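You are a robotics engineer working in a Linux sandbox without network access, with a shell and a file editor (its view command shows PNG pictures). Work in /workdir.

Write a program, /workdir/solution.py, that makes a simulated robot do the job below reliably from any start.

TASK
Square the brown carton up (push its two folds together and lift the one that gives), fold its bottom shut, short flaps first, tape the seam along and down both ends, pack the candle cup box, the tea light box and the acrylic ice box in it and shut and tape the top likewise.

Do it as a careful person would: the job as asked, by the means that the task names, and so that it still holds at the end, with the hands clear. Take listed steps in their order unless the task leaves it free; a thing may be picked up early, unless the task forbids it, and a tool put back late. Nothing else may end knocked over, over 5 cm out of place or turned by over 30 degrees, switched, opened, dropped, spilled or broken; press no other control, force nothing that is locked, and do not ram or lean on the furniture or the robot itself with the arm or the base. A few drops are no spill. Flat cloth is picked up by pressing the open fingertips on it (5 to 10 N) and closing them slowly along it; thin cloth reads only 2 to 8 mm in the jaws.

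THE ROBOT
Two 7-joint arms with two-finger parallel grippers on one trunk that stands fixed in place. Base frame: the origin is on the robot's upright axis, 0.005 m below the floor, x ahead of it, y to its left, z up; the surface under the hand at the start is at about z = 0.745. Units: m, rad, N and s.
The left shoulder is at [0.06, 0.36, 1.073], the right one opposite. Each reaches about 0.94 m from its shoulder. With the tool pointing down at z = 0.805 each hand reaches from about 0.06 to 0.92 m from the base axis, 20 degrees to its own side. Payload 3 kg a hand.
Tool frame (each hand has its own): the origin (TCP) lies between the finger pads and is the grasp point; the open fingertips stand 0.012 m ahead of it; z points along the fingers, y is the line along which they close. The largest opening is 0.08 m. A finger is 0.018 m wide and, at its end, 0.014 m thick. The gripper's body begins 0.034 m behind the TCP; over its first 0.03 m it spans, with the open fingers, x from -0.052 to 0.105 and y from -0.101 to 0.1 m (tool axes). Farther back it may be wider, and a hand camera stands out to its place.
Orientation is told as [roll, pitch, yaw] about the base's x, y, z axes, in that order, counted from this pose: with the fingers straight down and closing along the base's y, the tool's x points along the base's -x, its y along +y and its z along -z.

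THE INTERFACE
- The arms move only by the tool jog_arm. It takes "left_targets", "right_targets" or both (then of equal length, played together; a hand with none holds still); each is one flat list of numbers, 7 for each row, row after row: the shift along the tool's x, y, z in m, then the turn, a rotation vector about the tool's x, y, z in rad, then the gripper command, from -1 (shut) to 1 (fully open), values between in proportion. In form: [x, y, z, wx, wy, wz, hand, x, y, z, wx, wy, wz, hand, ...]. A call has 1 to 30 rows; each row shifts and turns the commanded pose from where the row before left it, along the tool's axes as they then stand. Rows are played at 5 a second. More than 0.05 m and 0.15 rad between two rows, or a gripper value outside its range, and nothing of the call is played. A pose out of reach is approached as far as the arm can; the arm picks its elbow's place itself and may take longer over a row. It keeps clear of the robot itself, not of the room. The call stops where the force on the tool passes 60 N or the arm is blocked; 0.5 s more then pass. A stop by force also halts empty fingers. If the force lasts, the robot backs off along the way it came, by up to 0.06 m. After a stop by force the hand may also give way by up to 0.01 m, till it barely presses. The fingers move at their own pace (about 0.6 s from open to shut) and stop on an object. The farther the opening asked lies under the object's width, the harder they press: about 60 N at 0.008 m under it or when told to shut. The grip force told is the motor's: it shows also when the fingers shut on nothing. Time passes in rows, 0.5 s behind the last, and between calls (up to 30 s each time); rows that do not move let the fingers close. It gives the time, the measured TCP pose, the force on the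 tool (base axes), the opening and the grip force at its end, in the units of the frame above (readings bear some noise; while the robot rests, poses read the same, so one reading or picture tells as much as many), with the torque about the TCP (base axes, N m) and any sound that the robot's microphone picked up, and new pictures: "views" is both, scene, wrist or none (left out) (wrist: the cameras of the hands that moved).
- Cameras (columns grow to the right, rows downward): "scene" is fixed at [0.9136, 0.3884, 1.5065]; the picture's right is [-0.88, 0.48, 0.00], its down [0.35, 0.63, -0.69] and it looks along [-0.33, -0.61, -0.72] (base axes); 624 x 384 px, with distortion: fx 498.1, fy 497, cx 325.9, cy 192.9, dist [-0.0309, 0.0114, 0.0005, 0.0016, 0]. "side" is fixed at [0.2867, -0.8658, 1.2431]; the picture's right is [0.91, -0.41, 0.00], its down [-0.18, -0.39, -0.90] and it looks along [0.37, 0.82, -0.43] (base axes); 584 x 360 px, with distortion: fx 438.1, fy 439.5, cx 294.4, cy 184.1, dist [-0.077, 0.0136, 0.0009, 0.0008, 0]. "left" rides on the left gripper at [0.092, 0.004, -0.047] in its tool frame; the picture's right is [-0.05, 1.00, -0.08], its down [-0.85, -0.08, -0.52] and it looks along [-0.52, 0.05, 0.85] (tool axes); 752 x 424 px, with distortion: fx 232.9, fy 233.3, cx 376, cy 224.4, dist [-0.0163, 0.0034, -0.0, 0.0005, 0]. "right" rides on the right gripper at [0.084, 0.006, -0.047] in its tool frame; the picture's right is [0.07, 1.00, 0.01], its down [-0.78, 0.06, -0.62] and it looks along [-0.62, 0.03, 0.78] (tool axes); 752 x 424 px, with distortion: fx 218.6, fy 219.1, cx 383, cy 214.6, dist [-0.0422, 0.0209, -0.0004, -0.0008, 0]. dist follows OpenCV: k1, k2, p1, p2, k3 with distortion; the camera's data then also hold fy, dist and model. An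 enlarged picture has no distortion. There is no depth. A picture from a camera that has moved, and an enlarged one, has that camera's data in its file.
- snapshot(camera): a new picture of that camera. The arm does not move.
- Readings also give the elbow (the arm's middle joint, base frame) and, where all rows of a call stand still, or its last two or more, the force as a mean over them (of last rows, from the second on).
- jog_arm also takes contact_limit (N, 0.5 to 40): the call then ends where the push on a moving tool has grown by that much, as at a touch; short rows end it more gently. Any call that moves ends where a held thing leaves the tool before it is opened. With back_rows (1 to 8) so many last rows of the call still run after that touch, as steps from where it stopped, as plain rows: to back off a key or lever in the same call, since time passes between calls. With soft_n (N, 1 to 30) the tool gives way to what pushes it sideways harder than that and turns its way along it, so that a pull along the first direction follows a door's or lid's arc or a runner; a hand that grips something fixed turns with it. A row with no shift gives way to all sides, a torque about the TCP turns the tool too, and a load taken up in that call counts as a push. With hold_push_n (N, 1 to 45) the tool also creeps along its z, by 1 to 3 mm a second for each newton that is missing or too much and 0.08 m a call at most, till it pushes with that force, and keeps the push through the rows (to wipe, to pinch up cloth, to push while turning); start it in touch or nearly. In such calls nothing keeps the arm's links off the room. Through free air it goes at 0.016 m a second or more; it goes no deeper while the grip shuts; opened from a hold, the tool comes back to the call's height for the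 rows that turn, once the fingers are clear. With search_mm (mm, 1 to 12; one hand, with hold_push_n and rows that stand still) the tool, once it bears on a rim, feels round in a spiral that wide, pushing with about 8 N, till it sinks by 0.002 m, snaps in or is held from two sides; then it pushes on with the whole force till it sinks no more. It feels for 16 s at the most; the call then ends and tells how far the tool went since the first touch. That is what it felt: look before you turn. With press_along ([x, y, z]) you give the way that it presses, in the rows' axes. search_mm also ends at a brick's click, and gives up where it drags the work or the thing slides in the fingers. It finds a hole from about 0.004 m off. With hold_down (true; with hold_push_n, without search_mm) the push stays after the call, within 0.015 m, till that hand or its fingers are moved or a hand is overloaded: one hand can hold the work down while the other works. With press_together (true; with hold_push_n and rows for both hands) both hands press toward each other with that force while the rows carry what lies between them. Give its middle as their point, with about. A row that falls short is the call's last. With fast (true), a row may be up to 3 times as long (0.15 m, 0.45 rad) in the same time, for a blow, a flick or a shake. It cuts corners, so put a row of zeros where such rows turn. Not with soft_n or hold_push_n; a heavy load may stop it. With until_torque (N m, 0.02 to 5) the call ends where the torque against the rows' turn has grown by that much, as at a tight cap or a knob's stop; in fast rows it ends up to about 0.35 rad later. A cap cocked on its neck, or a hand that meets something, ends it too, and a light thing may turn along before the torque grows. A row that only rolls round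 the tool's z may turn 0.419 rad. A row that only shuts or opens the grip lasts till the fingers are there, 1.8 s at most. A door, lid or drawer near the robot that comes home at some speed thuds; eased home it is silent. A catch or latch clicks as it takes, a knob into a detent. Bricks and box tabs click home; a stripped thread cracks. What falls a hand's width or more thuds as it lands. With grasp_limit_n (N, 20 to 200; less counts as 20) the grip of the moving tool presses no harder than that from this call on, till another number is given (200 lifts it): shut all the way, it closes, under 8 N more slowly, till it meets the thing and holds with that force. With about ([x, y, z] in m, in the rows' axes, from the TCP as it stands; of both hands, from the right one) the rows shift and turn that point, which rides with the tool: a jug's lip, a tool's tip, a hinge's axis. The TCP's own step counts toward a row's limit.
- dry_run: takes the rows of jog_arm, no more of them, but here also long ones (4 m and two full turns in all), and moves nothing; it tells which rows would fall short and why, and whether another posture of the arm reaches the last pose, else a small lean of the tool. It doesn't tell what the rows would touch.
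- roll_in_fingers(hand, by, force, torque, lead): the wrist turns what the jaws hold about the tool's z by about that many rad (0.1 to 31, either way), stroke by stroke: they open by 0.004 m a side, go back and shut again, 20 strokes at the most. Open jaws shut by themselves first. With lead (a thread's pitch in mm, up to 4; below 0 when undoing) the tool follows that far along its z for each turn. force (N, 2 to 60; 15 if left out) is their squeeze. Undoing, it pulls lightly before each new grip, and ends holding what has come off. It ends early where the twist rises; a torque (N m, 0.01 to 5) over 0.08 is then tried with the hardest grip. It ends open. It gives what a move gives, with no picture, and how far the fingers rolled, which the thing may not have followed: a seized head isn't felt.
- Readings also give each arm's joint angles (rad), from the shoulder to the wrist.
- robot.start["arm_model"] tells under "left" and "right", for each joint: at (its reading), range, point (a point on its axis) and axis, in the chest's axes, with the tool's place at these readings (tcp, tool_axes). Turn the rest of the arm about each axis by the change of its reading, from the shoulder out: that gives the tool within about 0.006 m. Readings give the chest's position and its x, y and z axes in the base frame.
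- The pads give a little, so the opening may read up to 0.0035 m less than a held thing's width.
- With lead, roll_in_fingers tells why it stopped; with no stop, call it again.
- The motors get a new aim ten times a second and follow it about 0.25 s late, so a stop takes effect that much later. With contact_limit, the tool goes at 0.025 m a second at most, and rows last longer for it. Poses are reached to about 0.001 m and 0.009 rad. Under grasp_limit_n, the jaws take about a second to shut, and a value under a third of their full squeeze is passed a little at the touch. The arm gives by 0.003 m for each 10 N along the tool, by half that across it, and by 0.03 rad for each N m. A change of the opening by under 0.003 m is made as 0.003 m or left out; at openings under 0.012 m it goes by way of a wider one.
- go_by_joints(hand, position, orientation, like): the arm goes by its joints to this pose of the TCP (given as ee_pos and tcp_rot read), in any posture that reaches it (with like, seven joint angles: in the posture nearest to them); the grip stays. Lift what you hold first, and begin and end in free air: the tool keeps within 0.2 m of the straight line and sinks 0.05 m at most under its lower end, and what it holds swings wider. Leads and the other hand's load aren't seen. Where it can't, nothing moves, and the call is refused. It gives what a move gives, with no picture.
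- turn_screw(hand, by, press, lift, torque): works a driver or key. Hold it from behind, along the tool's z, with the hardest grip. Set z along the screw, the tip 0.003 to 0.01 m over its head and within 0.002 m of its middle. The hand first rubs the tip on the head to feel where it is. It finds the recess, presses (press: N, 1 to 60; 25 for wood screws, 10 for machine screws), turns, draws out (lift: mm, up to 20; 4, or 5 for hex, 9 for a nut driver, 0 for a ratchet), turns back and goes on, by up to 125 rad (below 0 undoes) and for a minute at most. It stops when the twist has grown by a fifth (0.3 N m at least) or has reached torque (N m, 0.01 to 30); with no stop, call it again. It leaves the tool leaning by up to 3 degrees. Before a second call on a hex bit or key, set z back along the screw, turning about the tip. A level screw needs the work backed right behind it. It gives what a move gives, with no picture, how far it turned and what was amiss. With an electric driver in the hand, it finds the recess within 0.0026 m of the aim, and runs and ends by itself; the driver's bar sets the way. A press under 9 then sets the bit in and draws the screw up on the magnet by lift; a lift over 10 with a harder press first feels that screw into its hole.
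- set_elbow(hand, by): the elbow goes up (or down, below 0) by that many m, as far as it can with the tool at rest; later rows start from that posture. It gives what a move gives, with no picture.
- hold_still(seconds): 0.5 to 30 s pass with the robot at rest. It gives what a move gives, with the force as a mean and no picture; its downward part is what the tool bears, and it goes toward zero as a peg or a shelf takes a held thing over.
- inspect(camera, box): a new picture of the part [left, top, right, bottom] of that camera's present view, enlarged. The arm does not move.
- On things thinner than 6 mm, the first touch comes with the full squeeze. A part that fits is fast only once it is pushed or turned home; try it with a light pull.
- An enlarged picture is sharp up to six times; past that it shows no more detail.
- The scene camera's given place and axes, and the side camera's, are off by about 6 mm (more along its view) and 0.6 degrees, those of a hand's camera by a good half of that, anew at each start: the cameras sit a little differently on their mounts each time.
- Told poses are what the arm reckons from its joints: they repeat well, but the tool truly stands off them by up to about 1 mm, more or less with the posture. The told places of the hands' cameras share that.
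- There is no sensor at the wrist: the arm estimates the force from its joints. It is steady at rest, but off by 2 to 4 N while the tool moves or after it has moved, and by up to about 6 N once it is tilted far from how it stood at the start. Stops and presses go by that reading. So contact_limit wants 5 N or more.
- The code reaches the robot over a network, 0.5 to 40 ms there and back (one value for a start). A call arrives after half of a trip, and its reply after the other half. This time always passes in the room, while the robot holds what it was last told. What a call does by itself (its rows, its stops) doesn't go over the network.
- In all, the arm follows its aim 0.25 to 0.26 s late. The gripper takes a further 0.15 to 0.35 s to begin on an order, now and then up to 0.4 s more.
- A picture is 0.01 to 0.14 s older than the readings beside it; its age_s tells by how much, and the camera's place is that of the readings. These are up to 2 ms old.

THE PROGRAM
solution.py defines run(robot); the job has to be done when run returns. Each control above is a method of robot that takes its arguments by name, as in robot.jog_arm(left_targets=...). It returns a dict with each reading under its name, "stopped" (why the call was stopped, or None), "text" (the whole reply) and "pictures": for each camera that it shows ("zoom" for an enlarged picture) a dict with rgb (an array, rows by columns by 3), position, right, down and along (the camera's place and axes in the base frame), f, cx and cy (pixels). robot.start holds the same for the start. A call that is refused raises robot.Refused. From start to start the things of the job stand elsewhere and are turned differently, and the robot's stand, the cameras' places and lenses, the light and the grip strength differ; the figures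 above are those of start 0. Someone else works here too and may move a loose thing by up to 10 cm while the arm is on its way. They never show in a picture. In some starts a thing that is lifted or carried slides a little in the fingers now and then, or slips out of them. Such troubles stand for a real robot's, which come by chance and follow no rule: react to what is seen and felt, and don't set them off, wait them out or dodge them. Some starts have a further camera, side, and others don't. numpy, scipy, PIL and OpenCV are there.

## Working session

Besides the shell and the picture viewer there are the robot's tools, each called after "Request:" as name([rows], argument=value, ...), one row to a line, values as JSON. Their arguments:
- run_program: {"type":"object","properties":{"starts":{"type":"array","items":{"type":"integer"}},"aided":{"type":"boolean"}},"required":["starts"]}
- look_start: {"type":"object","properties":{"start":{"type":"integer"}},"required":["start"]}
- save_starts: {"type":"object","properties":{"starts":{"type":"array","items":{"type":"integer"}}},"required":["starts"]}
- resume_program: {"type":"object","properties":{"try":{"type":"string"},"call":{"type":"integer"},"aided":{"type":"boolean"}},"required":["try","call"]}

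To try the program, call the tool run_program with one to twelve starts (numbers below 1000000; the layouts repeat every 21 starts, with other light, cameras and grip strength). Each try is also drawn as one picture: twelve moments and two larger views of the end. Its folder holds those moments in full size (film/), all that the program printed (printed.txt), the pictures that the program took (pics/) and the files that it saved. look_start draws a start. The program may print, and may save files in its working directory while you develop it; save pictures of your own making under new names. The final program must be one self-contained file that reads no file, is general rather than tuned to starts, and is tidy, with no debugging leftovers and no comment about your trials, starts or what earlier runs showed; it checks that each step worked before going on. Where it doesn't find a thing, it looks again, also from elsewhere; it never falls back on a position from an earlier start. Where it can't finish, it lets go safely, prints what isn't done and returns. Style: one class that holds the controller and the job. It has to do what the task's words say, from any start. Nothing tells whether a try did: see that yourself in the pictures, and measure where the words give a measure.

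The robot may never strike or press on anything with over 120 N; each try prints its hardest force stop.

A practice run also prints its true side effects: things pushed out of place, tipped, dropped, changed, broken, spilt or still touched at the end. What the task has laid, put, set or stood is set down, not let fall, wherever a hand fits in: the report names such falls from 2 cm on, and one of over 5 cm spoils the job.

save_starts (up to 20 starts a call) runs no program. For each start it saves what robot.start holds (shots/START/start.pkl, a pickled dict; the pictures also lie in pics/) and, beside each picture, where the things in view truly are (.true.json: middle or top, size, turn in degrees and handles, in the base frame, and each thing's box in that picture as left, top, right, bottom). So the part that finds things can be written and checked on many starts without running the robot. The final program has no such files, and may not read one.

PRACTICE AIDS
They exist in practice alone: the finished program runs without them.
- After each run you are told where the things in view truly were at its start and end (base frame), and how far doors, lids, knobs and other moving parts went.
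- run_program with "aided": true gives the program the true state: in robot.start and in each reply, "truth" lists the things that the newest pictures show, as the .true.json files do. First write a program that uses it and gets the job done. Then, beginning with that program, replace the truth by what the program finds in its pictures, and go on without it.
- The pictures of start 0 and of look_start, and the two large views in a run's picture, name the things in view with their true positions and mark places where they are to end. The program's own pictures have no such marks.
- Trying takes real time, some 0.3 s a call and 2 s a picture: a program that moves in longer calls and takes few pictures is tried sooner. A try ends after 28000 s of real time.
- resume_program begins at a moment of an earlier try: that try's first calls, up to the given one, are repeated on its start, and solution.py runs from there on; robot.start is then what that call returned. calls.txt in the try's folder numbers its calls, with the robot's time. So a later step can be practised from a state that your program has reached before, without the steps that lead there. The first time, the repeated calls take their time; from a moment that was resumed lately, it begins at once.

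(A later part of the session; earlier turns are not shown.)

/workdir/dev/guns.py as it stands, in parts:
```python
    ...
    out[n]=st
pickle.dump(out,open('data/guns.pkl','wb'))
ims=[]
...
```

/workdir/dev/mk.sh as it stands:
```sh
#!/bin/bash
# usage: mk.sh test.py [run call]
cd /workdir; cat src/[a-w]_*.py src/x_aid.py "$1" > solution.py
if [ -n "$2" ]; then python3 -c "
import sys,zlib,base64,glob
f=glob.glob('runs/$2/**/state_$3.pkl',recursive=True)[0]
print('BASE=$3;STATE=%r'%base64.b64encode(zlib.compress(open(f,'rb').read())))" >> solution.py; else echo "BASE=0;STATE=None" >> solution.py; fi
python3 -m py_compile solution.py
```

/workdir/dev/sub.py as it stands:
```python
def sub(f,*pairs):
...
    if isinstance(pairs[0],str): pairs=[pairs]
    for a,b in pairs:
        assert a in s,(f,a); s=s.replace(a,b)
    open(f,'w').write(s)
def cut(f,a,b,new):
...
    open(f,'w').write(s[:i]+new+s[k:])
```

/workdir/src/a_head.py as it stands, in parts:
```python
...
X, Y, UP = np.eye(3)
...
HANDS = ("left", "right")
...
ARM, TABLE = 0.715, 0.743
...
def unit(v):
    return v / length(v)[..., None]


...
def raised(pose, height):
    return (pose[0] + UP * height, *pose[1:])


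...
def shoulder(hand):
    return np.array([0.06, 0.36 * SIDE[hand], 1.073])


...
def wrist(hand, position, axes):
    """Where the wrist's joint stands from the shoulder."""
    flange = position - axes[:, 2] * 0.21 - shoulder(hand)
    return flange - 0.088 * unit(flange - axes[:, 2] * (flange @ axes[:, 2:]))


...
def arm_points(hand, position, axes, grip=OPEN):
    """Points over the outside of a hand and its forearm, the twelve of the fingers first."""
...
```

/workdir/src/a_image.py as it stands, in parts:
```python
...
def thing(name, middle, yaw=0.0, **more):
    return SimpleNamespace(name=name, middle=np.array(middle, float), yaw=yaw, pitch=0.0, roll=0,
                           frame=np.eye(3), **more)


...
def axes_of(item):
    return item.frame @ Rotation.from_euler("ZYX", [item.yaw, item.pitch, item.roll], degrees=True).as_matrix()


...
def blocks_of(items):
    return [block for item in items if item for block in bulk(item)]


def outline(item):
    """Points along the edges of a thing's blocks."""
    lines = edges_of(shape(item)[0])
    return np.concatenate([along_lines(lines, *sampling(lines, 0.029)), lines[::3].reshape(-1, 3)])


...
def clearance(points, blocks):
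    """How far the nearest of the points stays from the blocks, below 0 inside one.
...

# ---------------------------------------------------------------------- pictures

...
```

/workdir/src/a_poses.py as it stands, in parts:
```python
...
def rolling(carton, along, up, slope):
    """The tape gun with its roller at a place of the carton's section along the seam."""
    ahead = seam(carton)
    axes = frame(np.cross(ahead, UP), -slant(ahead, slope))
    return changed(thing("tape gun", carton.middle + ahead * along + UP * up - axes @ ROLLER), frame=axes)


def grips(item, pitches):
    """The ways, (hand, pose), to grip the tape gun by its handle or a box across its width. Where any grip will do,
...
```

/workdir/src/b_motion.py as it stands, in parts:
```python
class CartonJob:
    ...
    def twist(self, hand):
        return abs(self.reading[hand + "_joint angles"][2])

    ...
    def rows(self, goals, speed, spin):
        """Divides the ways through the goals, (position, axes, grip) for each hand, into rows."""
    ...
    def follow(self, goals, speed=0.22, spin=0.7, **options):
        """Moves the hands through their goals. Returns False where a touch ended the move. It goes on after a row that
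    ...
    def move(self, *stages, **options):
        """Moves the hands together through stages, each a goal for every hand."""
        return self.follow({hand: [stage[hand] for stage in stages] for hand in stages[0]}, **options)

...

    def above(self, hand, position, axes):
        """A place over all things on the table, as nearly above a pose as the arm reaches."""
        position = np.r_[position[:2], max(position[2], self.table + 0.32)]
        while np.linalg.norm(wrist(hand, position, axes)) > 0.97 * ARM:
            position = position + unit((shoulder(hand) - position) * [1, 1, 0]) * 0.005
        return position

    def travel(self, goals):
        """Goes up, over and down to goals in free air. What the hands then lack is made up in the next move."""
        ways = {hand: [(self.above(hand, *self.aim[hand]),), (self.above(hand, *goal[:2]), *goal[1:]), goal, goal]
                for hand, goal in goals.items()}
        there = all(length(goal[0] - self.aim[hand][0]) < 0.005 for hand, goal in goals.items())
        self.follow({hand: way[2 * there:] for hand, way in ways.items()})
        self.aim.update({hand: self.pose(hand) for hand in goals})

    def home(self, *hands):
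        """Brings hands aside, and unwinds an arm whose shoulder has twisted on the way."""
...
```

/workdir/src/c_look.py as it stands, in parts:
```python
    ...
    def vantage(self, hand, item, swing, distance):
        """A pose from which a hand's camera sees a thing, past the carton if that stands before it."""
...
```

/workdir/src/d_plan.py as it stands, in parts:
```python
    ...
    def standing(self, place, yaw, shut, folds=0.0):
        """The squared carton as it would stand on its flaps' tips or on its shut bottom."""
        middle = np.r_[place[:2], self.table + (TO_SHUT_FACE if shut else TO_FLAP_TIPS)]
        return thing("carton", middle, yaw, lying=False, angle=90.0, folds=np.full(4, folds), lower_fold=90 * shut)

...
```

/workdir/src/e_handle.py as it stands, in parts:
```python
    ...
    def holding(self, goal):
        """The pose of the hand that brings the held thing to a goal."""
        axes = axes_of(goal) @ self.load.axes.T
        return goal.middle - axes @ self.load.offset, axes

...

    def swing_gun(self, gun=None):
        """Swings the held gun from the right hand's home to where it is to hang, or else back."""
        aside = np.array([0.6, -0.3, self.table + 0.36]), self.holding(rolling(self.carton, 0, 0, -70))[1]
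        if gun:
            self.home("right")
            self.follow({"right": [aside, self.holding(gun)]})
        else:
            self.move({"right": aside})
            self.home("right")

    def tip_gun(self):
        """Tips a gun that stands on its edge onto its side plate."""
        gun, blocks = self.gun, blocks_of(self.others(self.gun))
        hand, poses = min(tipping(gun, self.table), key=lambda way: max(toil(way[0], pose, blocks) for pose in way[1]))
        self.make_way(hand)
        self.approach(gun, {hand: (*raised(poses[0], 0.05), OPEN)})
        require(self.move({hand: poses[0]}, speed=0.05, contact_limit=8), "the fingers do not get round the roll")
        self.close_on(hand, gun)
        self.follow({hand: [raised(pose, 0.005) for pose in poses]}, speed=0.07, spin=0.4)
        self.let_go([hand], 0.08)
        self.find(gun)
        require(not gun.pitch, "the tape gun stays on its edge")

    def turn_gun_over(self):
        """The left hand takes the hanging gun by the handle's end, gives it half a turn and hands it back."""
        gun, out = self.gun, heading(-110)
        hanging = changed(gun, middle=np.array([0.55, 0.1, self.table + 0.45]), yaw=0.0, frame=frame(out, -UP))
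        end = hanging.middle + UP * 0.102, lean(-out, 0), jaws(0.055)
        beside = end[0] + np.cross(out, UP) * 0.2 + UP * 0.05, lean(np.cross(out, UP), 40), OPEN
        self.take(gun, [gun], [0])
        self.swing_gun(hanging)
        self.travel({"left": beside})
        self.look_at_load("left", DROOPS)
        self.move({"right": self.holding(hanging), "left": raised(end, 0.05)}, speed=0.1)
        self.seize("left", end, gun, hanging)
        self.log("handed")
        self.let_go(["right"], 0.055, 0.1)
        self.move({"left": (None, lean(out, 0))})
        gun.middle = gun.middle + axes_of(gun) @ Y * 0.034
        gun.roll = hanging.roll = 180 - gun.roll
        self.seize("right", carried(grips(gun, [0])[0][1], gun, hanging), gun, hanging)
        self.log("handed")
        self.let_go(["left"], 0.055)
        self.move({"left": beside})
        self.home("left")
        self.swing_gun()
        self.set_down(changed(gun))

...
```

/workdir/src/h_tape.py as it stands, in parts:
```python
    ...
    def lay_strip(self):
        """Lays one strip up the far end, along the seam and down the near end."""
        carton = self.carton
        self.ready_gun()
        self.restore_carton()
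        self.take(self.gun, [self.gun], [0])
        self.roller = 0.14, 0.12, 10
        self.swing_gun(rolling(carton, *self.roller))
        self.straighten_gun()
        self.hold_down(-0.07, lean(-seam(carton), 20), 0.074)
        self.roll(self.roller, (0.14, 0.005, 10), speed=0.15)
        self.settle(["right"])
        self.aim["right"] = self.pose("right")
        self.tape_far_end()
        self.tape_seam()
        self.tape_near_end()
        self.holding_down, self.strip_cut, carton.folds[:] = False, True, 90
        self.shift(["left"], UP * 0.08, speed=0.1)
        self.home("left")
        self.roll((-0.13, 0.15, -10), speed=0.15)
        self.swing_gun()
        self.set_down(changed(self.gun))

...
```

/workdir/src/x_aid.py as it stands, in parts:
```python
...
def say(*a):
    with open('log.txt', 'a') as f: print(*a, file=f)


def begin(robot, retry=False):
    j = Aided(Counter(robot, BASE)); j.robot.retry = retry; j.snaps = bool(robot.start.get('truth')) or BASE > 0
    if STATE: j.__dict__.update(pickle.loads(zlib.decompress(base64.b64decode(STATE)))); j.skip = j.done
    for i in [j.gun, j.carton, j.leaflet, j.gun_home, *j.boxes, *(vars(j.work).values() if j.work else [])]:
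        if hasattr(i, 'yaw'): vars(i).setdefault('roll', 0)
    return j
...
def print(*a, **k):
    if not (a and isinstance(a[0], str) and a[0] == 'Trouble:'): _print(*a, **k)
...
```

View /workdir/tmp/a.png

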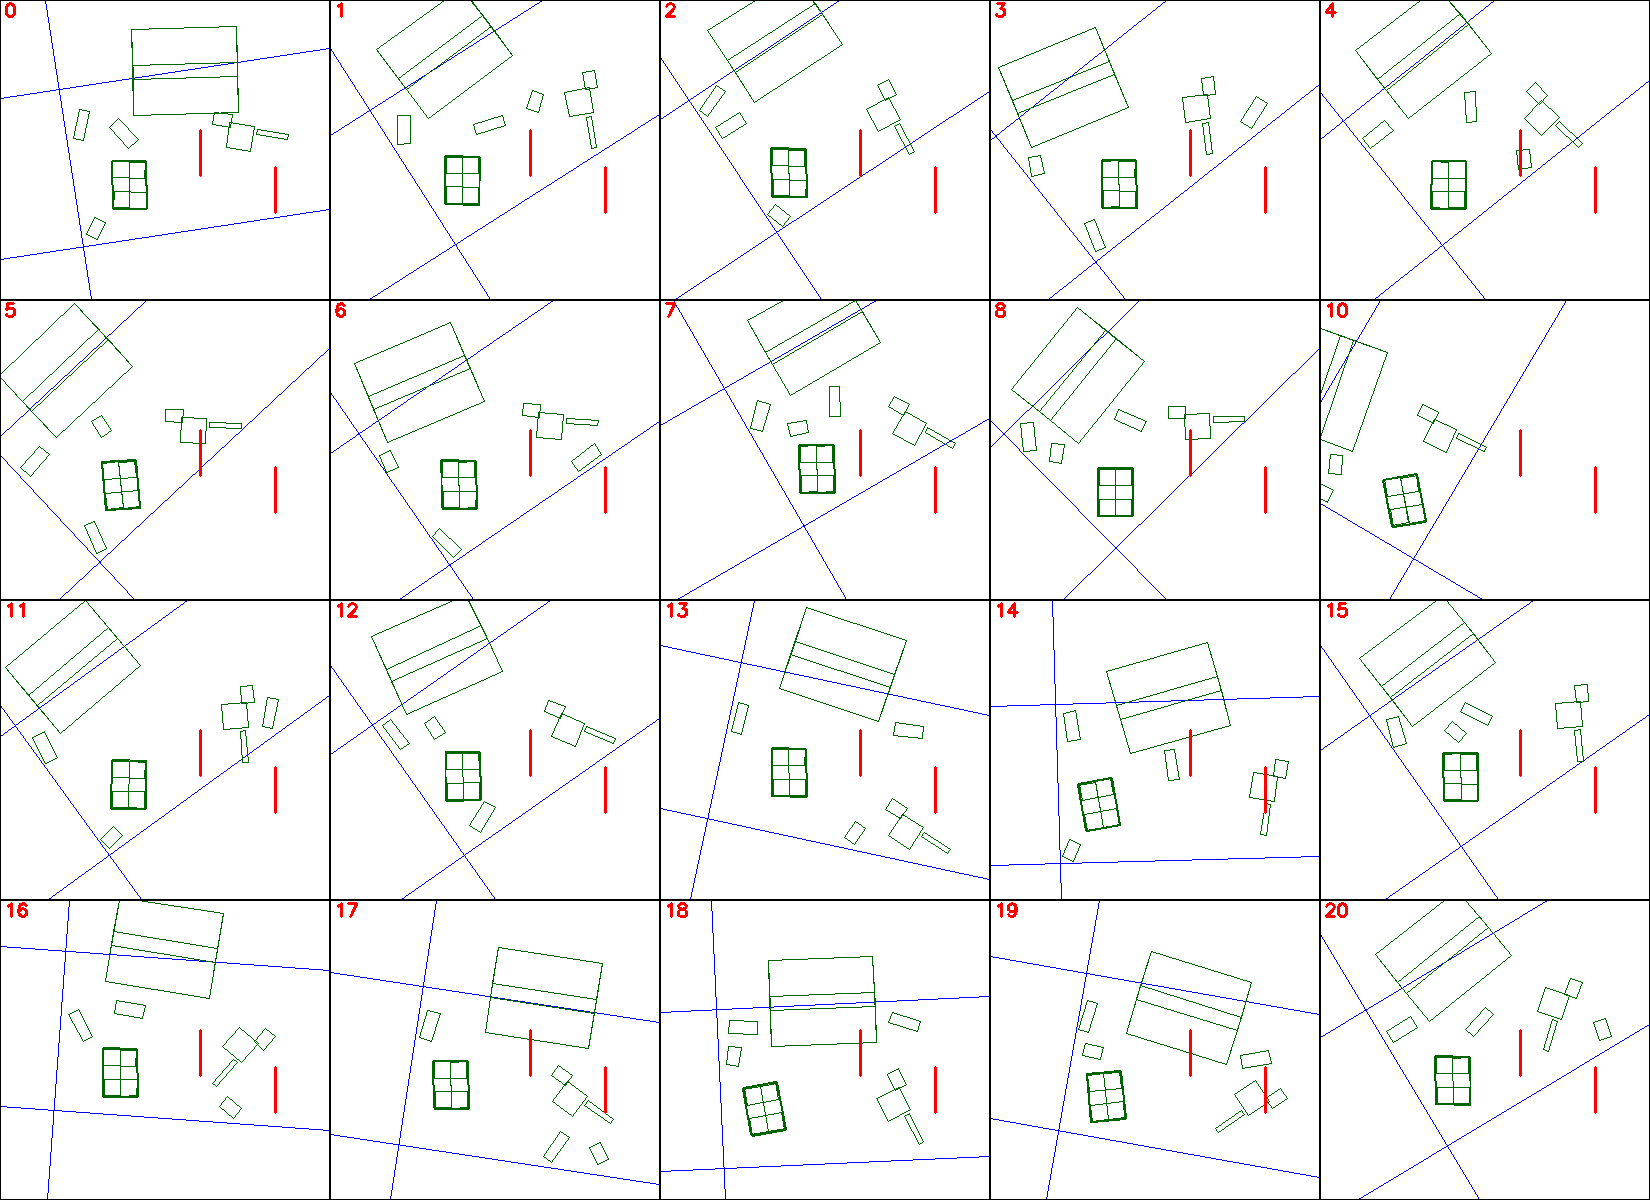

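```bash
cd /workdir && cp -r src old/src_ctx22a && cat dev/sub.py && cat src/f_open.py src/g_flaps.py; ls shots | tr '\n' ' '
```

```text
def sub(f,*pairs):
    f='/workdir/'+(f if '/' in f else 'src/%s.py'%f); s=open(f).read()
    if isinstance(pairs[0],str): pairs=[pairs]
    for a,b in pairs:
        assert a in s,(f,a); s=s.replace(a,b)
    open(f,'w').write(s)
def cut(f,a,b,new):
    f='/workdir/'+(f if '/' in f else 'src/%s.py'%f); s=open(f).read(); i=s.index(a); k=s.index(b,i) if b else len(s)
    open(f,'w').write(s[:i]+new+s[k:])
    # ------------------------------------------------------------------ squaring the carton up

    def lay_out(self):
        """Draws the flat carton toward its place till both hands have room to open it."""
        carton, blocks = self.carton, blocks_of(self.others(self.carton))
        self.find(carton)
        for wanted in (0.03, 0.02, 0.012, 0.008, 0.004, 0):
            spare = [room(*way, blocks) for stage in OPENING for way in opening(carton, *stage).items()]
            spare.append(most_room(self.ways_to_raise(changed(carton, angle=35), 0.02), 0, blocks))
            if min(spare) > wanted or near(carton, self.work.flat, 0.012, 5):
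                return
            self.slide(carton, self.work.flat)
        raise RuntimeError("the carton does not slide")

    def open_up(self):
        """Pushes the carton's two folds together and lifts the one that gives."""
        if self.carton.angle > 15 and most_room(self.ways_to_raise(self.carton, 0.02), 0, []) > -0.015:
            return
        self.lay_out()
        stages = [opening(self.carton, *stage) for stage in OPENING]
        self.approach(self.carton, {hand: raised(pose, 0.06) for hand, pose in stages[0].items()})
        self.move({hand: raised(pose, 0.012) for hand, pose in stages[0].items()}, speed=0.08)
        self.settle()
        self.aim = {hand: self.pose(hand) for hand in HANDS}
        self.move(*stages[:2], speed=0.03)
        self.carton.angle = 35.0
        for stage in stages[2:4]:
            self.move(stage, speed=0.015)
        self.move(*stages[4:], speed=0.04, spin=0.25)
        self.log("opened")
        self.wait(SETTING)
        self.move(*stages[:5:-1], *(opening(self.carton, angle, -0.004, 12, 25) for angle in (35, 25)),
                  speed=0.04, spin=0.25)
        self.move({hand: (position + axes[:, 0] * 0.02 + UP * 0.04,)
                   for hand, (position, axes) in self.aim.items()}, speed=0.1)
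        self.find(self.carton)
        require(self.carton.angle > 15, "the carton stays flat")

    def stand_up(self):
        """Lifts the half open carton by a bottom flap, and stands it on its top flaps."""
        carton = self.carton
        if not carton.lying:
            return
        self.open_up()
        hand, before = min(self.ways_to_raise(carton, 0.04), key=lambda way: toil(*way, []))
        pose, goal = dict(raising(carton))[hand], self.upended(carton)
        self.make_way(hand)
        self.approach(carton, {hand: raised(back_from(pose, 0.08), 0.05)})
        self.follow({hand: [raised(before, -0.02), raised(pose, -0.02), raised(pose, 0.005)]}, speed=0.1)
        self.shut_on_flaps([hand], lift=0.18)
        self.move({hand: dangling(pose, carton, goal, 0.06)}, speed=0.12)
        self.log("hanging")
        self.move({hand: dangling(pose, carton, goal, 0)}, speed=0.04)
        vars(carton).update(vars(goal))
        self.let_go([hand])
        self.find_carton()

    def shear(self):
        """Works the carton past square by its short flaps, so that it springs back to square."""
        carton = self.carton
        goal = changed(self.upended(carton), angle=90.0)
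        beyond = 135 if carton.angle < 90 else 70
        self.pinch(held_flaps(carton, False), 5 - np.mean(carton.folds[::2]), 10)
        self.move(bending(held_flaps(carton, False), 25, 0.03), speed=0.1)
        for start, end, seconds in ((carton.angle, beyond, SETTING), (beyond, 90, 0.5)):
            states = [changed(goal, angle=angle) for angle in np.linspace(start, end, 12)]
            self.move(*(bending(held_flaps(state, False), 25, 0.03) for state in states), speed=0.1, spin=0.45)
            self.wait(seconds)
        self.move(bending(held_flaps(goal, False), 12, 0.001), speed=0.05)
        vars(carton).update(vars(goal))
        self.let_go(HANDS)
        self.find_carton()
        require(abs(carton.angle - 90) < 3, "the carton does not stay square")
        self.squared = True

    # ------------------------------------------------------------------ flaps

    def shut_on_flaps(self, hands, lift=0.0):
        self.settle(hands, SHUT)
        self.shift(hands, UP * lift)
        require(all(0.0012 < self.gap(hand) < 0.006 for hand in hands), "a flap is not in the fingers")

    def pinch(self, flaps, splay, tilt):
        """Takes hold of flaps that are splayed so far, and brings them to the hands' tilt."""
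        poses = {hand: (*on_flap(*flap, splay, tilt), jaws(0.026 + 0.001 * abs(tilt - splay)))
                 for hand, flap in flaps.items()}
        self.approach(self.carton, {hand: back_from(pose, 0.07) for hand, pose in poses.items()})
        self.move(poses, speed=0.08)
        self.move({hand: (*on_flap(*flap, tilt), jaws(0.02)) for hand, flap in flaps.items()}, speed=0.05)
        self.shut_on_flaps(flaps)

    def splay(self, long):
        """Bends two opposite flaps outward till they stay there."""
        flaps, folds = held_flaps(self.carton, long), self.carton.folds[int(long)::2]
        if max(folds) < -25:
            return
        self.pinch(flaps, 0, 35 if long else 22)
        self.move(*(bending(flaps, *stage) for stage in SPLAYING), speed=0.1, spin=0.5)
        self.carton.folds[int(long)::2] = -52
        self.let_go(HANDS)
        self.find_carton()
        require(max(self.carton.folds[int(long)::2]) < -25, "the flaps do not stay out")

    def swivel(self, long):
        """Turns the carton till its long or its short walls face the hands."""
        by = wrap(self.work.yaws[long] - self.carton.yaw + 60, 180) - 60
        self.draw_by_flap(changed(self.carton, middle=self.work.place + UP * self.carton.middle[2],
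                                  yaw=self.carton.yaw + by))

    def draw_by_flap(self, goal):
        """Slides and turns the carton to a goal by its near flap."""
        carton = self.carton
        flaps = swivelling(carton, goal.middle, goal.yaw - carton.yaw)
        splay = -carton.folds[flap_index(carton, near_flap(carton))]
        tilt = np.clip(splay, 0, 20)
        self.make_way("left")
        self.pinch({"left": flaps[0]}, splay, tilt)
        self.move(*(bending({"left": flap}, tilt, 0.001) for flap in flaps), speed=0.08, spin=0.5)
        vars(carton).update(vars(goal))
        self.let_go(["left"])
        self.find_carton()
        require(near(carton, goal, 0.02, 6), "the carton does not follow")

    def push_in(self, outs, deepest):
        """Pushes flaps in, and holds them till their creases have set."""
        self.move(pushing(self.carton, outs, -62), speed=0.1)
        self.move(*(pushing(self.carton, outs, fold) for fold in np.linspace(-55, deepest, 20)), speed=0.045)
        self.log("pushed")
        self.wait(SETTING)
        self.move(*(pushing(self.carton, outs, fold) for fold in (90, 75, 60, 45)), speed=0.04)
        self.withdraw(outs, 0.06)

    def fold_short_flaps(self, deepest):
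        """Folds both at once, so that each hand holds the carton against the other."""
        carton, outs = self.carton, sides(self.carton, False)
        self.approach(carton, pushing(carton, outs, -62, 0.05))
        self.push_in(outs, deepest)
        carton.folds[::2] = deepest / 2
        self.find_carton()
        require(min(carton.folds[::2]) > 35, "a short flap stands up again")

    def fold_last_flap(self):
        """One hand braces the carton at its folded long flap while the other one pushes the second in."""
        carton, outs = self.carton, sides(self.carton, True)
        pusher, holder = sorted(HANDS, key=lambda hand: carton.folds[flap_index(carton, outs[hand])])
        down, flap = bracing(carton, holder), {pusher: outs[pusher]}
        self.approach(carton, {holder: raised(down[0], 0.03), **pushing(carton, flap, -62, 0.05)})
        self.follow({holder: down}, speed=0.05)
        self.log("braced")
        self.push_in(flap, 100)
        self.follow({holder: down[::-1]}, speed=0.04)
        carton.folds[1::2] = 50
        self.find_carton()
        require(min(carton.folds[1::2]) > 33, "a long flap stands up again")

    def trap_short_flaps(self):
        """The right hand holds the short flaps shut while the left one rolls the far long flap over them. Then the
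        right one presses that flap home, so that it keeps them down."""
        carton, out = self.carton, far_side(self.carton)
        index = flap_index(carton, out)
        rest = min(carton.folds[index], 45)
        before = trapping(carton, rest, 0.07, 0.04)
        self.approach(carton, {**before, "left": (*raised(before["left"], 0.05), jaws(0.036))})
        self.move(before, trapping(carton, rest, 0.07), speed=0.08)
        self.shut_on_flaps(["left"])
        self.move(*(trapping(carton, fold, -0.003) for fold in np.linspace(rest, 40, 10)), trapping(carton, 45, 0.02),
                  trapping(carton, 63, 0.06), speed=0.06, spin=0.5)
        down = pressing(carton, out)
        self.follow({"right": [raised(down[2], 0.025), down[2]]}, speed=0.06)
        self.let_go(["left"], 0.014)
        self.log("handed over")
        self.follow({"right": down[3:]}, speed=0.04)
        self.wait(SETTING)
        self.follow({"right": down[::-1]}, speed=0.04)
        carton.folds[::2], carton.folds[index] = 85, 50
        self.find_carton()
        require(carton.folds[index] > 36, "the long flap does not stay over the short ones")

    def clasp(self, turned, height, lift):
        """Takes the carton between the fingertips of both hands, and lifts it."""
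        carton, outs = self.carton, sides(self.carton, True)
        self.approach(carton, {hand: (carton.middle + slant(out, 35) * 0.22, lean(out, 25), OPEN)
                               for hand, out in outs.items()})
        self.move(*(clasping(carton, height + over, turned, -away)
                    for over, away in ((0.17, 0.06), (0.06, 0.04), (0, 0.03))))
        self.settle()
        self.aim = {hand: self.pose(hand) for hand in HANDS}
        free = self.force("left") - self.force("right")
        self.move(clasping(carton, height, turned, SQUEEZE), speed=0.04)
        self.move(clasping(carton, height + lift, turned, SQUEEZE), speed=0.07)
        self.log("clasped", (self.force("left") - self.force("right") - free) @ outs["left"])
        require((self.force("left") - self.force("right") - free) @ outs["left"] > 5, "the carton is not clasped")

    def bring_carton(self, place):
        """Brings the squared carton to a place, turned as the work wants it."""
        carton, long = self.carton, abs(wrap(self.carton.yaw, 180)) < 45
        goal = changed(carton, middle=np.r_[place[:2], carton.middle[2]],
                       yaw=carton.yaw + wrap(self.work.yaws[long] - carton.yaw, 180))
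        if near(carton, goal, 0.02, 6):
            return
        if min(carton.folds) < 20:
            return self.draw_by_flap(goal)
        turned = 2 * carton.lower_fold
        self.clasp(turned, 0.02, 0.015)
        self.move(*(clasping(step, 0.035, turned, SQUEEZE) for step in between(carton, goal)),
                  *(clasping(goal, 0.021, turned, squeeze) for squeeze in (SQUEEZE, -0.03)), speed=0.05, spin=0.3)
        self.move(clasping(goal, 0.19, turned, -0.06))
        vars(carton).update(vars(goal))
        self.find_carton()

    def restore_carton(self):
        self.bring_carton(self.work.place)

    def turn_over(self):
        """Turns the carton between both hands onto its shut bottom."""
        carton = changed(self.carton)
        if carton.lower_fold:
            return
        self.clasp(0, 0, 0.06)
        self.move(*(clasping(carton, 0.06, turned, SQUEEZE) for turned in range(6, 181, 6)),
                  clasping(carton, -0.035, 180, SQUEEZE), speed=0.07)
        self.move(clasping(carton, -0.05, 180, SQUEEZE), speed=0.025, contact_limit=8)
        self.log("turned")
        vars(self.carton).update(vars(self.standing(carton.middle, carton.yaw, True)))
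        self.work.room_ahead = NOWHERE
        self.move(clasping(carton, -0.047, 180, -0.03), speed=0.06)
        self.move(clasping(carton, 0.17, 180, -0.06))
        self.find_carton()

    def shows_inside(self, box):
        views, carton = self.find_carton(), self.carton
        inside = changed(box, middle=carton.middle, yaw=carton.yaw, size=(LENGTH, WIDTH, 2 * SHORT_HINGE))
        return tinted(views, inside) > 0.06

    def set_in(self, box):
        """Sets a box crosswise into the carton, at any depth that lets the flaps shut."""
        offset, height, roll, *pitches = PACKING[box.name]
        self.clear_away(box, self.work.room_ahead, pitches)
        along = heading(wrap(self.carton.yaw - 90, 180) + 90)
        middle = np.r_[(self.carton.middle + along * offset)[:2], self.table + height]
        goals = [changed(box, middle=middle, yaw=bearing(along) + by, frame=turn(np.cross(along, UP), roll))
                 for by in (90, -90)]
        goal, over = self.take(box, goals, pitches), 0.095 if roll else 0.06
        self.approach(self.carton, {self.load.hand: raised(self.holding(goal), over + 0.04)})
        self.set_down(goal, over, slack=0.08 - height)

    def pack(self, name):
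        """Packs a box, unless an attempt that was cut short has left it in the carton."""
        box = next(box for box in self.boxes if box.name == name)
        if not ((box is self.slipped or near(box, self.carton, 0.06, 360)) and self.shows_inside(box)):
            self.set_in(box)
            require(self.shows_inside(box), "the %s is not in the carton" % name)
        self.boxes = [other for other in self.boxes if other is not box]

0 1 10 11 12 13 14 15 16 17 18 19 2 20 3 4 5 6 7 8 9 
```

```bash
cd /workdir && cat > tmp/e.py <<'E'
exec(open('dev/sub.py').read())
cut('b_motion','    def above(self','        there = all(length','''    def above(self, hand, position, axes, height):
        """A place at least so high over the table, as nearly above a pose as the arm reaches."""
        position = np.r_[position[:2], max(position[2], self.table + height)]
        while np.linalg.norm(wrist(hand, position, axes)) > 0.97 * ARM:
            position = position + unit((shoulder(hand) - position) * [1, 1, 0]) * 0.005
        return position

    def high_way(self, hand, goal):
        return [(self.above(hand, *self.aim[hand], 0.32),), (self.above(hand, *goal[:2], 0.32), *goal[1:])]

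    def low_way(self, hand, goal):
        """A load is carried no higher than it takes to pass the low things anywhere, the leaflet and the carton."""
        load, blocks, lifts = self.load, blocks_of([self.leaflet, self.carton]), np.arange(0, 0.4, 0.01)
        held = (outline(load.item) - load.item.middle) @ axes_of(load.item) @ load.axes.T + load.offset
        poses, heights = [self.aim[hand], *(row[:2] for row in self.rows({hand: [goal]}, 0.2, 0.6)[hand])], []
        for position, axes in poses:
            points = np.r_[arm_points(hand, position, axes), position + held @ axes.T] + lifts[:, None, None] * UP
            spare = np.minimum(clearance(points, blocks), np.min(points @ UP, axis=1) - self.table - 0.05)
            heights.append(position[2] - self.table + lifts[np.argmax(spare > 0.04)])
        return [(self.above(hand, *pose, min(max(heights[:step + 2]), max(heights[max(step - 1, 0):]))), pose[1])
                for step, pose in enumerate(poses)]

    def travel(self, goals):
        """Goes up, over and down to goals in free air. What the hands then lack is made up in the next move."""
        way_to = self.low_way if self.load and self.load.hand in goals else self.high_way
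        ways = {hand: [*way_to(hand, goal), goal, goal] for hand, goal in goals.items()}
''')
sub('b_motion','way[2 * there:]','way[-2 * there:]')
cut('e_handle','    def swing_gun(self','    def tip_gun','')
sub('e_handle','        self.swing_gun(hanging)\n','        self.travel({"right": self.holding(hanging)})\n')
sub('e_handle','        self.swing_gun()\n','')
sub('h_tape','        self.swing_gun()\n','')
sub('h_tape','self.swing_gun(rolling(carton, *self.roller))','self.travel({"right": self.holding(rolling(carton, *self.roller))})')
E
python3 tmp/e.py && cat > tmp/mk_post.py <<'E'
import pickle,zlib,base64,numpy as np
from types import SimpleNamespace
G=pickle.load(open('data/guns.pkl','rb'))
C={k:(list(s['gun'].middle[:2].round(3)),round(s['gun'].yaw),list(s['work'].place[:2].round(3)),s['work'].yaws[True],list(s['leaflet'].middle[:2].round(3)),round(s['leaflet'].yaw)) for k,s in G.items()}
C=eval(repr(C).replace('np.float64',''))
F={round(float(pickle.load(open('shots/%d/start.pkl'%n,'rb'))['pictures']['scene']['f']),1):ks for n,ks in ((10,(10,0,13,18,1)),(5,(5,7,14,19,2)),(4,(4,8,16,20,11)),(2,(6,12,17,15,3)))}
open('dev/t_post.py','w').write('''
CASES=%r
PRINTS=%r
def run(robot):
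    s = begin(robot); s.table = 0.75
    s.home(*HANDS)
    q = lambda: np.round(s.reading['right_joint angles'], 2)
    for k in PRINTS[round(float(robot.start['pictures']['scene']['f']), 1)]:
        g, gy, p, y, l, ly = CASES[k]
        for shut, old in ((False, False), (True, False), (True, True))[:2 + (k in (10, 5, 4, 6, 18, 7))]:
            try:
                s.load = None; s.home('right')
                s.gun = thing('tape gun', [*g, s.table + 0.029], gy); s.leaflet = thing('leaflet', [*l, s.table], ly); c = s.carton = s.standing(np.array(p), y, shut, 50.)
                s.travel({'right': s.vantage('right', s.gun, 15, 0.2)})
                if s.twist('right') > 0.8: s.home('right')
                pose = grips(s.gun, [0])[0][1]
                s.travel({'right': raised(pose, 0.06)}); a = q()
                s.load = SimpleNamespace(hand='right', item=s.gun, offset=0 * X, axes=pose[1].T @ axes_of(s.gun), empty=0)
                hang = s.holding(rolling(c, 0.14, 0.12, 10))
                if old:
                    load, s.load = s.load, None; s.home('right'); s.load = load
                    s.follow({'right': [(np.array([0.6, -0.3, s.table + 0.36]), s.holding(rolling(c, 0, 0, -70))[1]), hang]})
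                else: s.travel({'right': hang})
                b = q()
                s.move({'right': s.holding(rolling(c, 0.14, 0.005, 10))}); d = q()
                s.follow({'right': [s.holding(rolling(c, *x)) for x in ((0.1, 0.06, 10), (-0.005, 0.06, 10))]}); e = q()
                s.follow({'right': [s.holding(rolling(c, *x)) for x in ((-0.085, 0.06, -45), (-0.117, 0.064, -62), (-0.11, 0.03 + 0.03 * shut, -65))]}); f = q()
                s.follow({'right': [s.holding(rolling(c, *x)) for x in ((-0.13, 0.03, -20), (-0.13, 0.15, -10))]}); c.folds[:] = 90
                s.travel({'right': raised(pose, 0.06)})
                say(k, shut, 'old' * old, 'take', a, 'hang', b, 'far', d, 'mid', e, 'near', f, 'back', q(), 't=%%.0f' %% s.reading['time'])
            except RuntimeError as e: say(k, shut, traceback.format_exc()[-400:])
'''%(C,F))
E
python3 tmp/mk_post.py && dev/mk.sh dev/t_post.py && python3 -c "
import pickle; m=pickle.load(open('shots/4/start.pkl','rb'))['arm_model']['right']; print([j['range'] for j in (m['joints'] if isinstance(m,dict) else m)])"
```

```text
Traceback (most recent call last):
  File "<string>", line 2, in <module>
    import pickle; m=pickle.load(open('shots/4/start.pkl','rb'))['arm_model']['right']; print([j['range'] for j in (m['joints'] if isinstance(m,dict) else m)])
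                                                                                                                    ~^^^^^^^^^^
KeyError: 'joints'
```

```bash
cd /workdir && python3 -c "
import pickle; m=pickle.load(open('shots/4/start.pkl','rb'))['arm_model']['right']; print(m['range'] if 'range' in m else m)"
```

```text
[[-2.86234, 2.86234], [-1.72788, 1.72788], [-2.86234, 2.86234], [0.10472, 3.03687], [-2.86234, 2.86234], [-0.57596, 3.12414], [-3.64774, 2.07694]]
```

Request:
run_program(starts=[10,5,4,2])

```text
start 10: the program ran to its end; ended at 433 s after 131 calls; force stops 0; side effects: none; picture: runs/137_start10/film.png
truly, at the start (base frame, m): brown carton middle [0.656, 0.088, 0.733], turned 64.0 degrees; candle cup box middle [0.524, 0.375, 0.752], turned -117.0 degrees; brown carton inside top [0.696, 0.068, 0.802], turned 64.0 degrees; tea light box middle [0.417, 0.244, 0.75], turned -151.0 degrees; acrylic ice box middle [0.386, 0.137, 0.751], turned -33.0 degrees; brown carton back top flap middle [0.639, 0.247, 0.742], turned to 0.0 degrees (shut 90.0, open 0.0); brown carton back wall middle [0.716, 0.209, 0.742], turned to 178.0 degrees (shut 90.0, open 0.0); brown carton left wall middle [0.644, 0.063, 0.739], turned to 2.0 degrees (shut 90.0, open 0.0); brown carton left top flap middle [0.571, 0.099, 0.739], turned to 0.0 degrees (shut 90.0, open 0.0); brown carton left bottom flap middle [0.717, 0.027, 0.739], turned to 0.0 degrees (shut 90.0, open 0.0); brown carton front top flap middle [0.58, 0.125, 0.733], turned to 0.0 degrees (shut 90.0, open 0.0); brown carton front bottom flap middle [0.733, 0.05, 0.733], turned to 0.0 degrees (shut 90.0, open 0.0); brown carton right bottom flap middle [0.801, 0.198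, 0.735], turned to -0.0 degrees (shut 90.0, open 0.0); leaflet middle [0.924, 0.389, 0.864], turned -19.0 degrees; brown carton back bottom flap middle [0.792, 0.172, 0.742], turned to 0.0 degrees (shut 90.0, open 0.0)
truly, at the end (base frame, m): candle cup box middle [0.524, 0.375, 0.752], turned -117.0 degrees; brown carton inside top [0.696, 0.068, 0.802], turned 64.0 degrees; tea light box middle [0.417, 0.244, 0.75], turned -151.0 degrees; acrylic ice box middle [0.386, 0.137, 0.751], turned -33.0 degrees
truly, parts that move: brown carton back top flap turns from 90 (shut) to 0 (open) degrees: 0 at the start, 0 to 0 on the way, 0 at the end; brown carton back wall turns from 90 (shut) to 0 (open) degrees: 178 at the start, 178 to 178 on the way, 178 at the end; brown carton left wall turns from 90 (shut) to 0 (open) degrees: 2 at the start, 2 to 2 on the way, 2 at the end; brown carton left top flap turns from 90 (shut) to 0 (open) degrees: 0 at the start, 0 to 0 on the way, 0 at the end; brown carton left bottom flap turns from 90 (shut) to 0 (open) degrees: 0 at the start, 0 to 0 on the way, 0 at the end; brown carton front top flap turns from 90 (shut) to 0 (open) degrees: 0 at the start, 0 to 0 on the way, 0 at the end; brown carton front bottom flap turns from 90 (shut) to 0 (open) degrees: 0 at the start, 0 to 0 on the way, 0 at the end; brown carton right bottom flap turns from 90 (shut) to 0 (open) degrees: -0 at the start, -0 to -0 on the way, -0 at the end

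start 5: the program ran to its end; ended at 407 s after 126 calls; force stops 0; side effects: none; picture: runs/137_start5/film.png
truly, at the start (base frame, m): brown carton middle [0.639, -0.043, 0.751], turned -63.0 degrees; candle cup box middle [0.43, 0.059, 0.77], turned -71.0 degrees; brown carton inside top [0.599, -0.064, 0.82], turned -63.0 degrees; tea light box middle [0.501, 0.238, 0.768], turned 143.0 degrees; acrylic ice box middle [0.615, 0.154, 0.769], turned 2.0 degrees; brown carton back bottom flap middle [0.625, -0.202, 0.76], turned to 0.0 degrees (shut 90.0, open 0.0); brown carton right bottom flap middle [0.641, -0.225, 0.754], turned to -0.0 degrees (shut 90.0, open 0.0); brown carton back wall middle [0.701, -0.163, 0.76], turned to 178.0 degrees (shut 90.0, open 0.0); brown carton right wall middle [0.714, -0.188, 0.754], turned to 2.0 degrees (shut 90.0, open 0.0); brown carton front bottom flap middle [0.563, -0.082, 0.751], turned to 0.0 degrees (shut 90.0, open 0.0); brown carton left bottom flap middle [0.554, -0.056, 0.758], turned to 0.0 degrees (shut 90.0, open 0.0); brown carton left wall middle [0.626, -0.019, 0.758], turned to 2.0 degrees (shut 90.0, open 0.0); brown carton back top flap middle [0.776, -0.124, 0.76], turned to 0.0 degrees (shut 90.0, open 0.0); brown carton right top flap middle [0.786, -0.15, 0.754], turned to -0.0 degrees (shut 90.0, open 0.0); brown carton front top flap middle [0.714, -0.004, 0.751], turned to 0.0 degrees (shut 90.0, open 0.0); brown carton left top flap middle [0.698, 0.019, 0.758], turned to 0.0 degrees (shut 90.0, open 0.0)
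truly, at the end (base frame, m): brown carton middle [0.639, -0.043, 0.751], turned -63.0 degrees; candle cup box middle [0.43, 0.059, 0.77], turned -71.0 degrees; brown carton inside top [0.599, -0.064, 0.82], turned -63.0 degrees; tea light box middle [0.501, 0.238, 0.768], turned 143.0 degrees; acrylic ice box middle [0.615, 0.154, 0.769], turned 2.0 degrees; red tape gun middle [0.9, -0.262, 0.778], turned 88.0 degrees; brown carton right bottom flap middle [0.641, -0.225, 0.754], turned to -0.0 degrees (shut 90.0, open 0.0); brown carton right wall middle [0.714, -0.188, 0.754], turned to 2.0 degrees (shut 90.0, open 0.0); brown carton back bottom flap middle [0.625, -0.202, 0.76], turned to 0.0 degrees (shut 90.0, open 0.0); brown carton back wall middle [0.701, -0.163, 0.76], turned to 178.0 degrees (shut 90.0, open 0.0); brown carton right top flap middle [0.786, -0.15, 0.754], turned to -0.0 degrees (shut 90.0, open 0.0); brown carton back top flap middle [0.776, -0.124, 0.76], turned to 0.0 degrees (shut 90.0, open 0.0); door lever middle [0.686, 0.846, 1.03], turned to -0.0 degrees (shut 0.0, open 40.0); brown carton front bottom flap middle [0.563, -0.082, 0.751], turned to 0.0 degrees (shut 90.0, open 0.0)
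truly, parts that move: brown carton back bottom flap turns from 90 (shut) to 0 (open) degrees: 0 at the start, 0 to 0 on the way, 0 at the end; brown carton right bottom flap turns from 90 (shut) to 0 (open) degrees: -0 at the start, -0 to -0 on the way, -0 at the end; brown carton back wall turns from 90 (shut) to 0 (open) degrees: 178 at the start, 178 to 178 on the way, 178 at the end; brown carton right wall turns from 90 (shut) to 0 (open) degrees: 2 at the start, 2 to 2 on the way, 2 at the end; brown carton front bottom flap turns from 90 (shut) to 0 (open) degrees: 0 at the start, 0 to 0 on the way, 0 at the end; brown carton left bottom flap turns from 90 (shut) to 0 (open) degrees: 0 at the start, 0 to 0 on the way, 0 at the end; brown carton left wall turns from 90 (shut) to 0 (open) degrees: 2 at the start, 2 to 2 on the way, 2 at the end; brown carton back top flap turns from 90 (shut) to 0 (open) degrees: 0 at the start, 0 to 0 on the way, 0 at the end

start 4: the program ran to its end; ended at 375 s after 113 calls; force stops 0; side effects: none; picture: runs/137_start4/film.png
truly, at the start (base frame, m): brown carton middle [0.67, -0.178, 0.747], turned -64.0 degrees; candle cup box middle [0.432, 0.028, 0.766], turned 99.0 degrees; brown carton inside top [0.63, -0.197, 0.816], turned -64.0 degrees; tea light box middle [0.557, 0.047, 0.764], turned -57.0 degrees; acrylic ice box middle [0.694, 0.132, 0.765], turned -83.0 degrees; brown carton back bottom flap middle [0.653, -0.336, 0.755], turned to 0.0 degrees (shut 90.0, open 0.0); brown carton front bottom flap middle [0.594, -0.215, 0.747], turned to 0.0 degrees (shut 90.0, open 0.0); brown carton right bottom flap middle [0.669, -0.359, 0.749], turned to -0.0 degrees (shut 90.0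, open 0.0); brown carton left bottom flap middle [0.585, -0.189, 0.753], turned to 0.0 degrees (shut 90.0, open 0.0); brown carton back wall middle [0.73, -0.299, 0.755], turned to 178.0 degrees (shut 90.0, open 0.0); brown carton right wall middle [0.742, -0.324, 0.749], turned to 2.0 degrees (shut 90.0, open 0.0); brown carton left wall middle [0.658, -0.153, 0.753], turned to 2.0 degrees (shut 90.0, open 0.0); brown carton back top flap middle [0.806, -0.261, 0.755], turned to 0.0 degrees (shut 90.0, open 0.0); brown carton right top flap middle [0.815, -0.288, 0.749], turned to -0.0 degrees (shut 90.0, open 0.0); brown carton left top flap middle [0.731, -0.117, 0.753], turned to 0.0 degrees (shut 90.0, open 0.0); brown carton front top flap middle [0.747, -0.14, 0.747], turned to 0.0 degrees (shut 90.0, open 0.0)
truly, at the end (base frame, m): brown carton middle [0.67, -0.178, 0.747], turned -64.0 degrees; candle cup box middle [0.432, 0.028, 0.766], turned 99.0 degrees; brown carton inside top [0.63, -0.197, 0.816], turned -64.0 degrees; tea light box middle [0.557, 0.047, 0.764], turned -57.0 degrees; acrylic ice box middle [0.694, 0.132, 0.765], turned -83.0 degrees; brown carton right bottom flap middle [0.669, -0.359, 0.749], turned to -0.0 degrees (shut 90.0, open 0.0); brown carton right wall middle [0.742, -0.324, 0.749], turned to 2.0 degrees (shut 90.0, open 0.0); brown carton back bottom flap middle [0.653, -0.336, 0.755], turned to 0.0 degrees (shut 90.0, open 0.0); brown carton back wall middle [0.73, -0.299, 0.755], turned to 178.0 degrees (shut 90.0, open 0.0); red tape gun middle [0.922, -0.409, 0.774], turned 46.0 degrees; brown carton right top flap middle [0.815, -0.288, 0.749], turned to -0.0 degrees (shut 90.0, open 0.0); brown carton back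 top flap middle [0.806, -0.261, 0.755], turned to 0.0 degrees (shut 90.0, open 0.0); brown carton front bottom flap middle [0.594, -0.215, 0.747], turned to 0.0 degrees (shut 90.0, open 0.0); brown carton front top flap middle [0.747, -0.14, 0.747], turned to 0.0 degrees (shut 90.0, open 0.0); brown carton left bottom flap middle [0.585, -0.189, 0.753], turned to 0.0 degrees (shut 90.0, open 0.0); brown carton left wall middle [0.658, -0.153, 0.753], turned to 2.0 degrees (shut 90.0, open 0.0)
truly, parts that move: brown carton back bottom flap turns from 90 (shut) to 0 (open) degrees: 0 at the start, 0 to 0 on the way, 0 at the end; brown carton front bottom flap turns from 90 (shut) to 0 (open) degrees: 0 at the start, 0 to 0 on the way, 0 at the end; brown carton right bottom flap turns from 90 (shut) to 0 (open) degrees: -0 at the start, -0 to -0 on the way, -0 at the end; brown carton left bottom flap turns from 90 (shut) to 0 (open) degrees: 0 at the start, 0 to 0 on the way, 0 at the end; brown carton back wall turns from 90 (shut) to 0 (open) degrees: 178 at the start, 178 to 178 on the way, 178 at the end; brown carton right wall turns from 90 (shut) to 0 (open) degrees: 2 at the start, 2 to 2 on the way, 2 at the end; brown carton left wall turns from 90 (shut) to 0 (open) degrees: 2 at the start, 2 to 2 on the way, 2 at the end; brown carton back top flap turns from 90 (shut) to 0 (open) degrees: 0 at the start, 0 to 0 on the way, 0 at the end

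start 2: the program ran to its end; ended at 396 s after 118 calls; force stops 0; side effects: none; picture: runs/137_start2/film.png
truly, at the start (base frame, m): brown carton middle [0.657, -0.168, 0.742], turned -73.0 degrees; candle cup box middle [0.78, -0.039, 0.761], turned 122.0 degrees; brown carton inside top [0.614, -0.181, 0.811], turned -73.0 degrees; tea light box middle [0.46, -0.009, 0.759], turned 114.0 degrees; acrylic ice box middle [0.708, 0.13, 0.76], turned 111.0 degrees; brown carton back bottom flap middle [0.614, -0.322, 0.75], turned to 0.0 degrees (shut 90.0, open 0.0); brown carton front bottom flap middle [0.575, -0.193, 0.742], turned to 0.0 degrees (shut 90.0, open 0.0); brown carton right bottom flap middle [0.626, -0.347, 0.744], turned to -0.0 degrees (shut 90.0, open 0.0); brown carton left bottom flap middle [0.571, -0.165, 0.748], turned to 0.0 degrees (shut 90.0, open 0.0); brown carton back wall middle [0.696, -0.298, 0.75], turned to 178.0 degrees (shut 90.0, open 0.0); brown carton right wall middle [0.704, -0.324, 0.744], turned to 2.0 degrees (shut 90.0, open 0.0); brown carton left wall middle [0.649, -0.142, 0.748], turned to 2.0 degrees (shut 90.0, open 0.0); brown carton back top flap middle [0.777, -0.273, 0.75], turned to 0.0 degrees (shut 90.0, open 0.0); brown carton right top flap middle [0.781, -0.301, 0.744], turned to -0.0 degrees (shut 90.0, open 0.0); brown carton left top flap middle [0.727, -0.119, 0.748], turned to 0.0 degrees (shut 90.0, open 0.0); brown carton front top flap middle [0.738, -0.144, 0.742], turned to 0.0 degrees (shut 90.0, open 0.0)
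truly, at the end (base frame, m): brown carton middle [0.657, -0.168, 0.742], turned -73.0 degrees; candle cup box middle [0.78, -0.039, 0.761], turned 122.0 degrees; brown carton inside top [0.614, -0.181, 0.811], turned -73.0 degrees; tea light box middle [0.46, -0.009, 0.759], turned 114.0 degrees; acrylic ice box middle [0.708, 0.13, 0.76], turned 111.0 degrees; brown carton right top flap middle [0.781, -0.301, 0.744], turned to -0.0 degrees (shut 90.0, open 0.0); brown carton back top flap middle [0.777, -0.273, 0.75], turned to 0.0 degrees (shut 90.0, open 0.0); brown carton right wall middle [0.704, -0.324, 0.744], turned to 2.0 degrees (shut 90.0, open 0.0); brown carton back wall middle [0.696, -0.298, 0.75], turned to 178.0 degrees (shut 90.0, open 0.0); red tape gun middle [0.925, -0.447, 0.769], turned 29.0 degrees; brown carton right bottom flap middle [0.626, -0.347, 0.744], turned to -0.0 degrees (shut 90.0, open 0.0); brown carton back bottom flap middle [0.614, -0.322, 0.75], turned to 0.0 degrees (shut 90.0, open 0.0); brown carton front top flap middle [0.738, -0.144, 0.742], turned to 0.0 degrees (shut 90.0, open 0.0); brown carton left top flap middle [0.727, -0.119, 0.748], turned to 0.0 degrees (shut 90.0, open 0.0); brown carton left wall middle [0.649, -0.142, 0.748], turned to 2.0 degrees (shut 90.0, open 0.0); brown carton front bottom flap middle [0.575, -0.193, 0.742], turned to 0.0 degrees (shut 90.0, open 0.0)
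truly, parts that move: brown carton back bottom flap turns from 90 (shut) to 0 (open) degrees: 0 at the start, 0 to 0 on the way, 0 at the end; brown carton front bottom flap turns from 90 (shut) to 0 (open) degrees: 0 at the start, 0 to 0 on the way, 0 at the end; brown carton right bottom flap turns from 90 (shut) to 0 (open) degrees: -0 at the start, -0 to -0 on the way, -0 at the end; brown carton left bottom flap turns from 90 (shut) to 0 (open) degrees: 0 at the start, 0 to 0 on the way, 0 at the end; brown carton back wall turns from 90 (shut) to 0 (open) degrees: 178 at the start, 178 to 178 on the way, 178 at the end; brown carton right wall turns from 90 (shut) to 0 (open) degrees: 2 at the start, 2 to 2 on the way, 2 at the end; brown carton left wall turns from 90 (shut) to 0 (open) degrees: 2 at the start, 2 to 2 on the way, 2 at the end; brown carton back top flap turns from 90 (shut) to 0 (open) degrees: 0 at the start, 0 to 0 on the way, 0 at the end
```

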